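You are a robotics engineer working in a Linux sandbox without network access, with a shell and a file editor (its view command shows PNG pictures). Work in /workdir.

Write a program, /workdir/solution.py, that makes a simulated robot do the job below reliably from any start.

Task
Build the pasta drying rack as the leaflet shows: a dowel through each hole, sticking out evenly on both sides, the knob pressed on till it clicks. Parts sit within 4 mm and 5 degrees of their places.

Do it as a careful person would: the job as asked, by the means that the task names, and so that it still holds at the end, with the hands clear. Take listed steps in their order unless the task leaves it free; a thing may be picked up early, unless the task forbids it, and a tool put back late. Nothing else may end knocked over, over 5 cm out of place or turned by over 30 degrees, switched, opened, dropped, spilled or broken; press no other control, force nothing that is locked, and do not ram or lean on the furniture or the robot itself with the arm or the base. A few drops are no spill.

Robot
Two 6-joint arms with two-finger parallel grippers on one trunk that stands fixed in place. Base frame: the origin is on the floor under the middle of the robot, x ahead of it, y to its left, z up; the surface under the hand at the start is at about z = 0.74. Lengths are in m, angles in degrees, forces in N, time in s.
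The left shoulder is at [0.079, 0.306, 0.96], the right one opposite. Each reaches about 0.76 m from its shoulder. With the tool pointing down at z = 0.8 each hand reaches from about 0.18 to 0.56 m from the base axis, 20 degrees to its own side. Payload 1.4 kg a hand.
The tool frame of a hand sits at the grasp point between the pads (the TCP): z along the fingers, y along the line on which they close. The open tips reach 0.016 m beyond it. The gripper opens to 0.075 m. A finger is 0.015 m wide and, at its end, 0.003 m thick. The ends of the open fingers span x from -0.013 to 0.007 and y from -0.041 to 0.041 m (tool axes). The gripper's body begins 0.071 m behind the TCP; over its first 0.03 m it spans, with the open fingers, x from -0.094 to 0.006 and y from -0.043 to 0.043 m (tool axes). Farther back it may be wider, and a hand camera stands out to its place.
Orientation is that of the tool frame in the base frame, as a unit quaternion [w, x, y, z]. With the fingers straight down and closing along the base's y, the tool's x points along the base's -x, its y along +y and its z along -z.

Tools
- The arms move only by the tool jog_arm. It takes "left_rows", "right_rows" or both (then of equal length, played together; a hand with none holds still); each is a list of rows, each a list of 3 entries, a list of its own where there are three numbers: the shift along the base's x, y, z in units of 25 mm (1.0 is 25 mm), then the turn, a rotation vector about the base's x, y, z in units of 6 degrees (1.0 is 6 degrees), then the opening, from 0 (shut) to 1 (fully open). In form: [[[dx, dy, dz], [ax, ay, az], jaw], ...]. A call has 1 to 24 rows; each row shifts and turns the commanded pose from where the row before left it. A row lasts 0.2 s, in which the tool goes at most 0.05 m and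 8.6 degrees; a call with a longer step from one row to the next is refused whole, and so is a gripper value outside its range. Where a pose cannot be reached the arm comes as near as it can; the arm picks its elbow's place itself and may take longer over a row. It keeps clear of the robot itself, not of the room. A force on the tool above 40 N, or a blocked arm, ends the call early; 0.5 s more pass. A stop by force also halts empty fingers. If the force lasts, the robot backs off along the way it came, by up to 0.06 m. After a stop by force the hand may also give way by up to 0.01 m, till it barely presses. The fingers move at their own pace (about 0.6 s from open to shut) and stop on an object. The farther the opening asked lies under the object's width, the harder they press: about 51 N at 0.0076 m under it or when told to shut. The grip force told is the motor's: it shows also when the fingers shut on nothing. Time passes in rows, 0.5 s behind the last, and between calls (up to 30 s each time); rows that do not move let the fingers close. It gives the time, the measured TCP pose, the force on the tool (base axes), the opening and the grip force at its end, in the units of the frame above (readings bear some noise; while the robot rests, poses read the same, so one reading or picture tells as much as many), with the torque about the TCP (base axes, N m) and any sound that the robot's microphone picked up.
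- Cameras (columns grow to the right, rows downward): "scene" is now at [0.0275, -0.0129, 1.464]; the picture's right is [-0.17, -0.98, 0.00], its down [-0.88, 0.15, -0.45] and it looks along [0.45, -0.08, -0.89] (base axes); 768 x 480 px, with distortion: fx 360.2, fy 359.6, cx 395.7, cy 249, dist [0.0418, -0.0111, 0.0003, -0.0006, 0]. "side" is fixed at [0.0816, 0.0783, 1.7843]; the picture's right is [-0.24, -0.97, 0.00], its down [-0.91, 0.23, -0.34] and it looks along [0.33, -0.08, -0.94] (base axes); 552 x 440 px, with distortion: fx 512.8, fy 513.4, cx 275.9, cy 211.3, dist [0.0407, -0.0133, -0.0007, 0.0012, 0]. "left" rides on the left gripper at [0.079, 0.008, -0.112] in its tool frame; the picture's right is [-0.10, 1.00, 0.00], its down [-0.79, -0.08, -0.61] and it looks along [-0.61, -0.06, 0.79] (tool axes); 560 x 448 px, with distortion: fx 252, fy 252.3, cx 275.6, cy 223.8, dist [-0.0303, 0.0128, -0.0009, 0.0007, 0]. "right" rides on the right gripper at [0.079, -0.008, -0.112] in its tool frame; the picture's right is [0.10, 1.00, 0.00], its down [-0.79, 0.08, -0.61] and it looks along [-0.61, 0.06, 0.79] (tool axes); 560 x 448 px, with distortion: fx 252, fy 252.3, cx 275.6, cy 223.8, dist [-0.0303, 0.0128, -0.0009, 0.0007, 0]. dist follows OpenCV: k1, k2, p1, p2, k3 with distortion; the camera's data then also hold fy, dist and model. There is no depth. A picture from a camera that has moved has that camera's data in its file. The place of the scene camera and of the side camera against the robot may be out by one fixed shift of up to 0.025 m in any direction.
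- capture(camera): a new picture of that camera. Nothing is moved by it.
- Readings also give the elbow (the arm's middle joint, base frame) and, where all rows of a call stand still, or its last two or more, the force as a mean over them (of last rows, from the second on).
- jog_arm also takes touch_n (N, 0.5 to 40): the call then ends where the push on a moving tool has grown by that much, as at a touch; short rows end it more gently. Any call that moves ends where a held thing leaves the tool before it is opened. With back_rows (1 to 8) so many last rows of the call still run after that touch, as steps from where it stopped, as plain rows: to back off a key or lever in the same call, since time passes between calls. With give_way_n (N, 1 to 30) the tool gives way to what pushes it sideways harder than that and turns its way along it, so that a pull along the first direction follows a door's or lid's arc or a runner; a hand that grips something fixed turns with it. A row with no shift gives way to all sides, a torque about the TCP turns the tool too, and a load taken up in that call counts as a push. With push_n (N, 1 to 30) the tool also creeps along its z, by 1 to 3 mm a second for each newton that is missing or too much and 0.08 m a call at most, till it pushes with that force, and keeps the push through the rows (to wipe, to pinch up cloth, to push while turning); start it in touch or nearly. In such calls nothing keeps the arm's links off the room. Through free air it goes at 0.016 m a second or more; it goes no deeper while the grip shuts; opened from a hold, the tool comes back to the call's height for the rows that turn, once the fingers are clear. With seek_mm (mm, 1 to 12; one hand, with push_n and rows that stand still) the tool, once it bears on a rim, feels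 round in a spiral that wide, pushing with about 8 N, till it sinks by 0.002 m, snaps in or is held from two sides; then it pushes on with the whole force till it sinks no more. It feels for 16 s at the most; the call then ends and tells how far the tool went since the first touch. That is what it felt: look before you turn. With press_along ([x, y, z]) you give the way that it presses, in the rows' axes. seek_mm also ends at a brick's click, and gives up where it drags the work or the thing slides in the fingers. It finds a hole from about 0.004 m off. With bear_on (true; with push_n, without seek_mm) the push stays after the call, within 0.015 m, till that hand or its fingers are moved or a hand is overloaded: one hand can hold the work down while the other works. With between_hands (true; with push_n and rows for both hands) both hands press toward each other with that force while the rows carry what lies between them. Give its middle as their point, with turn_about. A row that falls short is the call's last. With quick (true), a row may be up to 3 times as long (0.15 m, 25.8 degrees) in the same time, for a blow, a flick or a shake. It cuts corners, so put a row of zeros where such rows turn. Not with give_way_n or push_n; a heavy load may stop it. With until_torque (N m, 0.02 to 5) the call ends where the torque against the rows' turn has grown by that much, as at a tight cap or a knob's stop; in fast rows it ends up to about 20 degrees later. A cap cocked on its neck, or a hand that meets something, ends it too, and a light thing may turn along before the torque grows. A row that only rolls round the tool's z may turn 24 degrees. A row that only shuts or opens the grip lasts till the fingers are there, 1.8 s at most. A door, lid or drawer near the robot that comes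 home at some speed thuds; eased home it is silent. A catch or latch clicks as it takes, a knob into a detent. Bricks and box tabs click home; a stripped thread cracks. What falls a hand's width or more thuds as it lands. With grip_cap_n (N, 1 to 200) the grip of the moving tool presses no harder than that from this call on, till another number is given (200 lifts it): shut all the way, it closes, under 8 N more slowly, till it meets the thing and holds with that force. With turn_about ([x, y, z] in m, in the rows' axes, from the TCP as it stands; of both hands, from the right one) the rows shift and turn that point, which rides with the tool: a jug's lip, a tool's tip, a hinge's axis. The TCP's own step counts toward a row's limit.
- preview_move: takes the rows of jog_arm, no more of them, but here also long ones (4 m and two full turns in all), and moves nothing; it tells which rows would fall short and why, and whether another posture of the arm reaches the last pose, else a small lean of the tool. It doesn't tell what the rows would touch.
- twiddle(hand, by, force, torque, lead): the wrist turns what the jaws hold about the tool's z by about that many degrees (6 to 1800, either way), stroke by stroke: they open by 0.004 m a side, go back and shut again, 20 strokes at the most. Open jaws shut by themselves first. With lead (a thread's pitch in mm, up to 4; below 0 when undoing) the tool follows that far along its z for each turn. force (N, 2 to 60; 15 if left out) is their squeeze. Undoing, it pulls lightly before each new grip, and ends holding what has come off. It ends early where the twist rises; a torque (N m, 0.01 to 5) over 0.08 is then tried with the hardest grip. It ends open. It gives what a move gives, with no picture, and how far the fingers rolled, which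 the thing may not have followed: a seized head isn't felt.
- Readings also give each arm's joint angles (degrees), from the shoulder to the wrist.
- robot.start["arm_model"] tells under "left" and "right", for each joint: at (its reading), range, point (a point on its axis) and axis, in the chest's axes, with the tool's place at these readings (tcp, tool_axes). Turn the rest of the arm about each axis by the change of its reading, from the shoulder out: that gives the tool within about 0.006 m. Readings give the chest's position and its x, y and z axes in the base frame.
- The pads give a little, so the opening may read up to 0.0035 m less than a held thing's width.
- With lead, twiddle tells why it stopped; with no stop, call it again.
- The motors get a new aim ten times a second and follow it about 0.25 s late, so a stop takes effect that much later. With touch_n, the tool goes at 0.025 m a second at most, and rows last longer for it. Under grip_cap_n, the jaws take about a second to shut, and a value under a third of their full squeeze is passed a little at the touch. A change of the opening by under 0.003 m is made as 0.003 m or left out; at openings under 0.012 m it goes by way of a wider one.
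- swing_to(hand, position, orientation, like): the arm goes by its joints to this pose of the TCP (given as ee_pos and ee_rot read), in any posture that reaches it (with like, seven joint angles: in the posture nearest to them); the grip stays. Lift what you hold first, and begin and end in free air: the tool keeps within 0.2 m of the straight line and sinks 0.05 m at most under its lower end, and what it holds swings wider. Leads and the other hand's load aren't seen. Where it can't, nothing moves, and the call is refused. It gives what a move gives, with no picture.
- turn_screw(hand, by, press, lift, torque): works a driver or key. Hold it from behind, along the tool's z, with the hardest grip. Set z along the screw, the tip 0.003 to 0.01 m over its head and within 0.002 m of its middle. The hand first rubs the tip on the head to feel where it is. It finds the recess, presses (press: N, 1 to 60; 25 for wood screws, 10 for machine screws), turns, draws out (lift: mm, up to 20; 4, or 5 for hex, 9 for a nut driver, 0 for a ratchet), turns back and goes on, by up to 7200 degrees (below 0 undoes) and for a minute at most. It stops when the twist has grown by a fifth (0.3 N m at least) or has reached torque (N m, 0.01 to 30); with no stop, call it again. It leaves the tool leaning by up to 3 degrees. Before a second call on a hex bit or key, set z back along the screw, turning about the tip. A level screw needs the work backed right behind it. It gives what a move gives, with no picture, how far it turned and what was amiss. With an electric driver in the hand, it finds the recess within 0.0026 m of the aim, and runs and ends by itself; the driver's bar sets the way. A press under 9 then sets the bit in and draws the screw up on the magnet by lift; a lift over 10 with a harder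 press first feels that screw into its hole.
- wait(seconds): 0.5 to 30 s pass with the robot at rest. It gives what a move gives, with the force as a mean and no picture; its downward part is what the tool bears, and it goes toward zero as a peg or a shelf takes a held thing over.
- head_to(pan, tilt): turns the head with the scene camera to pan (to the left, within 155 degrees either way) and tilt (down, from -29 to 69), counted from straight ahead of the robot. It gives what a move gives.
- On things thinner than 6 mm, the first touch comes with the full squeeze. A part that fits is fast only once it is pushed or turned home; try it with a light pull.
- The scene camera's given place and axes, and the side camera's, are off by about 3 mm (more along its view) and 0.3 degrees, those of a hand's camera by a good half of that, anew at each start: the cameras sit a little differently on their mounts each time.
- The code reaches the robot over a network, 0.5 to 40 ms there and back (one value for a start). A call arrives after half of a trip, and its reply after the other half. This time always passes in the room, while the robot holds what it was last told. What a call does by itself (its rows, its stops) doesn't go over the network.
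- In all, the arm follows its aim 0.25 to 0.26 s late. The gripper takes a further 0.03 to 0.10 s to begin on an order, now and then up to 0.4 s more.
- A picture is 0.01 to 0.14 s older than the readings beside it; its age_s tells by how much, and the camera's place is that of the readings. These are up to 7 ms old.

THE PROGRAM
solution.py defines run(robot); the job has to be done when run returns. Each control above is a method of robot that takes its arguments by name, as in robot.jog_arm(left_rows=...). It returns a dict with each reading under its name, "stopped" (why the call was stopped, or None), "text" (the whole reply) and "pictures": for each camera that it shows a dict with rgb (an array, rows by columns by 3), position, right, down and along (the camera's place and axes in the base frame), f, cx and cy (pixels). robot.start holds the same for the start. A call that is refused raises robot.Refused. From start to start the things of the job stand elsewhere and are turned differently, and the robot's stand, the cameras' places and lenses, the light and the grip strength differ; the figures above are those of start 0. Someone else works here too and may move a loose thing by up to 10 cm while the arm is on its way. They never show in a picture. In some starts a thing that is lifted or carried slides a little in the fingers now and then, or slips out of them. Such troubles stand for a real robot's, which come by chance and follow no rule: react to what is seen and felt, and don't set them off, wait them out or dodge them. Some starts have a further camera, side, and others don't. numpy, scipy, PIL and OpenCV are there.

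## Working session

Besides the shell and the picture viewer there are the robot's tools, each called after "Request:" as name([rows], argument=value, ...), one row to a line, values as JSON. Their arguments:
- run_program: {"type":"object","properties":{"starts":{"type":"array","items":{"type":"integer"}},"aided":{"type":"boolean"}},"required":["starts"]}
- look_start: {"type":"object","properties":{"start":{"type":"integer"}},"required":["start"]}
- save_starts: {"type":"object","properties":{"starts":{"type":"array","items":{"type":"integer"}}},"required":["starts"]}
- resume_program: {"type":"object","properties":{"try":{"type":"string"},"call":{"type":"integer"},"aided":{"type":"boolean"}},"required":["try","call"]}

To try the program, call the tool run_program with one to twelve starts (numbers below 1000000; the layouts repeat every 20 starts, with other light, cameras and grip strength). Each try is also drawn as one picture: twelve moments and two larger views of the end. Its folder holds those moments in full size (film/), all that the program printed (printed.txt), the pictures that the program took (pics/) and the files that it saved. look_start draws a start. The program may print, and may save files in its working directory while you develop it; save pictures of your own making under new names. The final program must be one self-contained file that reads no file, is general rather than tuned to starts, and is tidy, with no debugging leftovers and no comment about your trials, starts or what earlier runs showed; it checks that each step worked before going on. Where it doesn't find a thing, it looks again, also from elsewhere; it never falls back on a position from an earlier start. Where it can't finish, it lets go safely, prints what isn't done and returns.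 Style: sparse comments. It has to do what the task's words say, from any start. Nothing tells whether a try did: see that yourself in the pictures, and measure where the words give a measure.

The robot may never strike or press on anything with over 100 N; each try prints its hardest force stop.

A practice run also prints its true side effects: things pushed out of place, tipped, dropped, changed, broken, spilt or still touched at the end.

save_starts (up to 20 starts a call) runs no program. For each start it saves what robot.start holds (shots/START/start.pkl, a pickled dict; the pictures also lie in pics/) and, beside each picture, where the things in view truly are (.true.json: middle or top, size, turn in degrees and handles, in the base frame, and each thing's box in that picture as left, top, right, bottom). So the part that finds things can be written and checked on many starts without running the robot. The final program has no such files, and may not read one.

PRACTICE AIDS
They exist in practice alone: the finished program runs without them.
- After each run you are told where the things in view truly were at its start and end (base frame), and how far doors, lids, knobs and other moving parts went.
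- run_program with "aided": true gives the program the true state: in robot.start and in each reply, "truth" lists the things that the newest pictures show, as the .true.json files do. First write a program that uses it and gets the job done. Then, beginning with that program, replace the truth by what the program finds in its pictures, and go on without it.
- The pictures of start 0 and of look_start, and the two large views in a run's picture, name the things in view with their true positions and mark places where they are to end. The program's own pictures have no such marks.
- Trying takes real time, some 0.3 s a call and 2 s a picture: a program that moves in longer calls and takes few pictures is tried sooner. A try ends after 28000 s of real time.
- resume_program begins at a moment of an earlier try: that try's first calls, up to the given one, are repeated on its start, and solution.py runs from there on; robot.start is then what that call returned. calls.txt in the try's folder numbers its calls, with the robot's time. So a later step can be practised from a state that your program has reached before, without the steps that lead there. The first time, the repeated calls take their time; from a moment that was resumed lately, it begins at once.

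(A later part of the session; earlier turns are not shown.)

View /workdir/v/a.png

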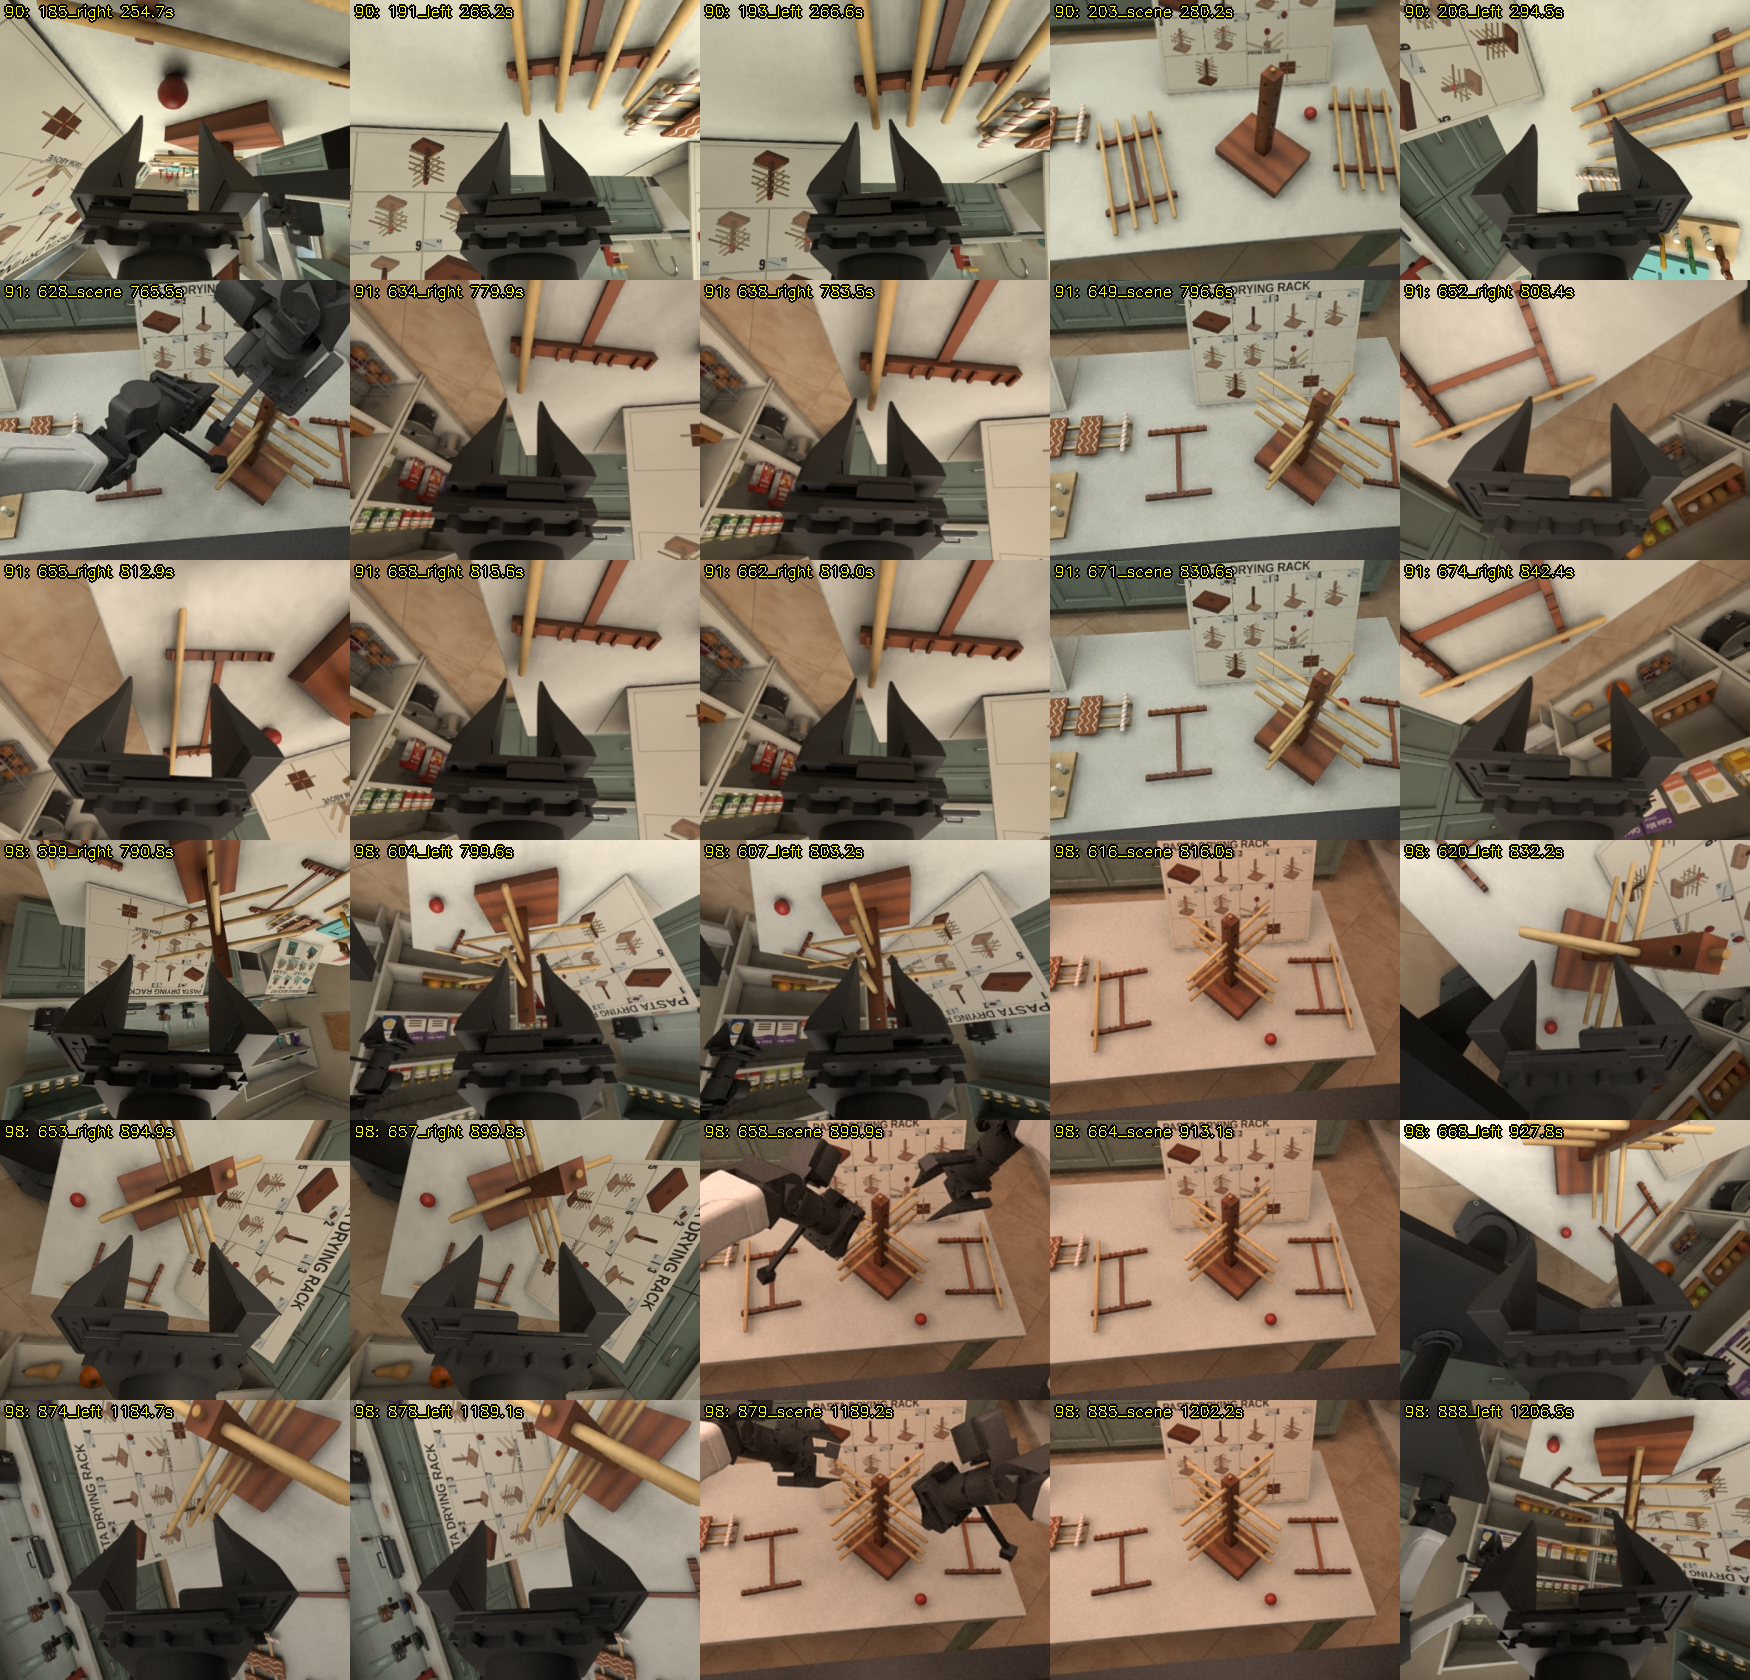

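View /workdir/runs/086_start93/film.png

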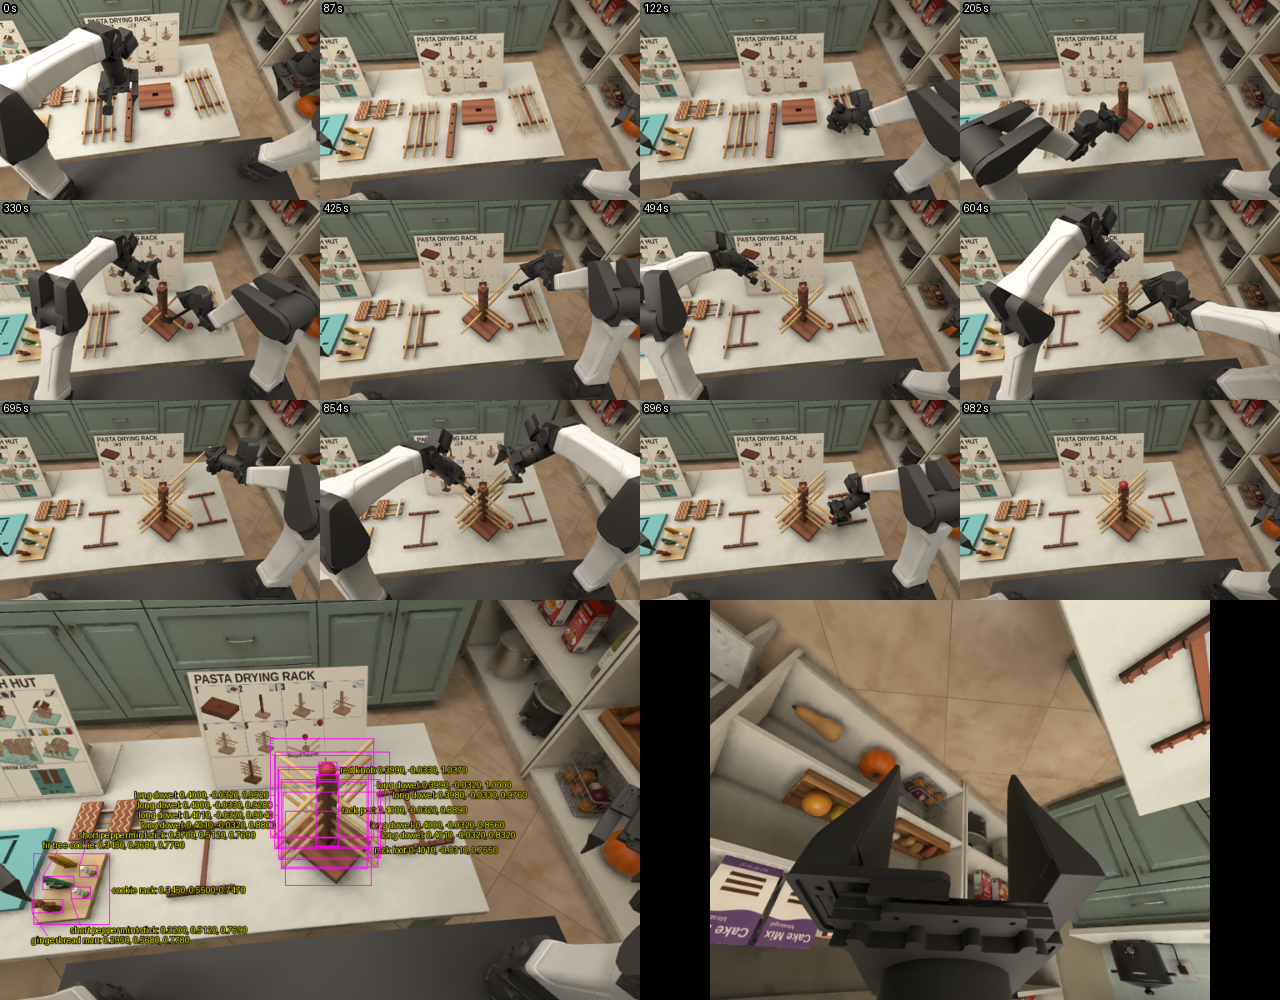

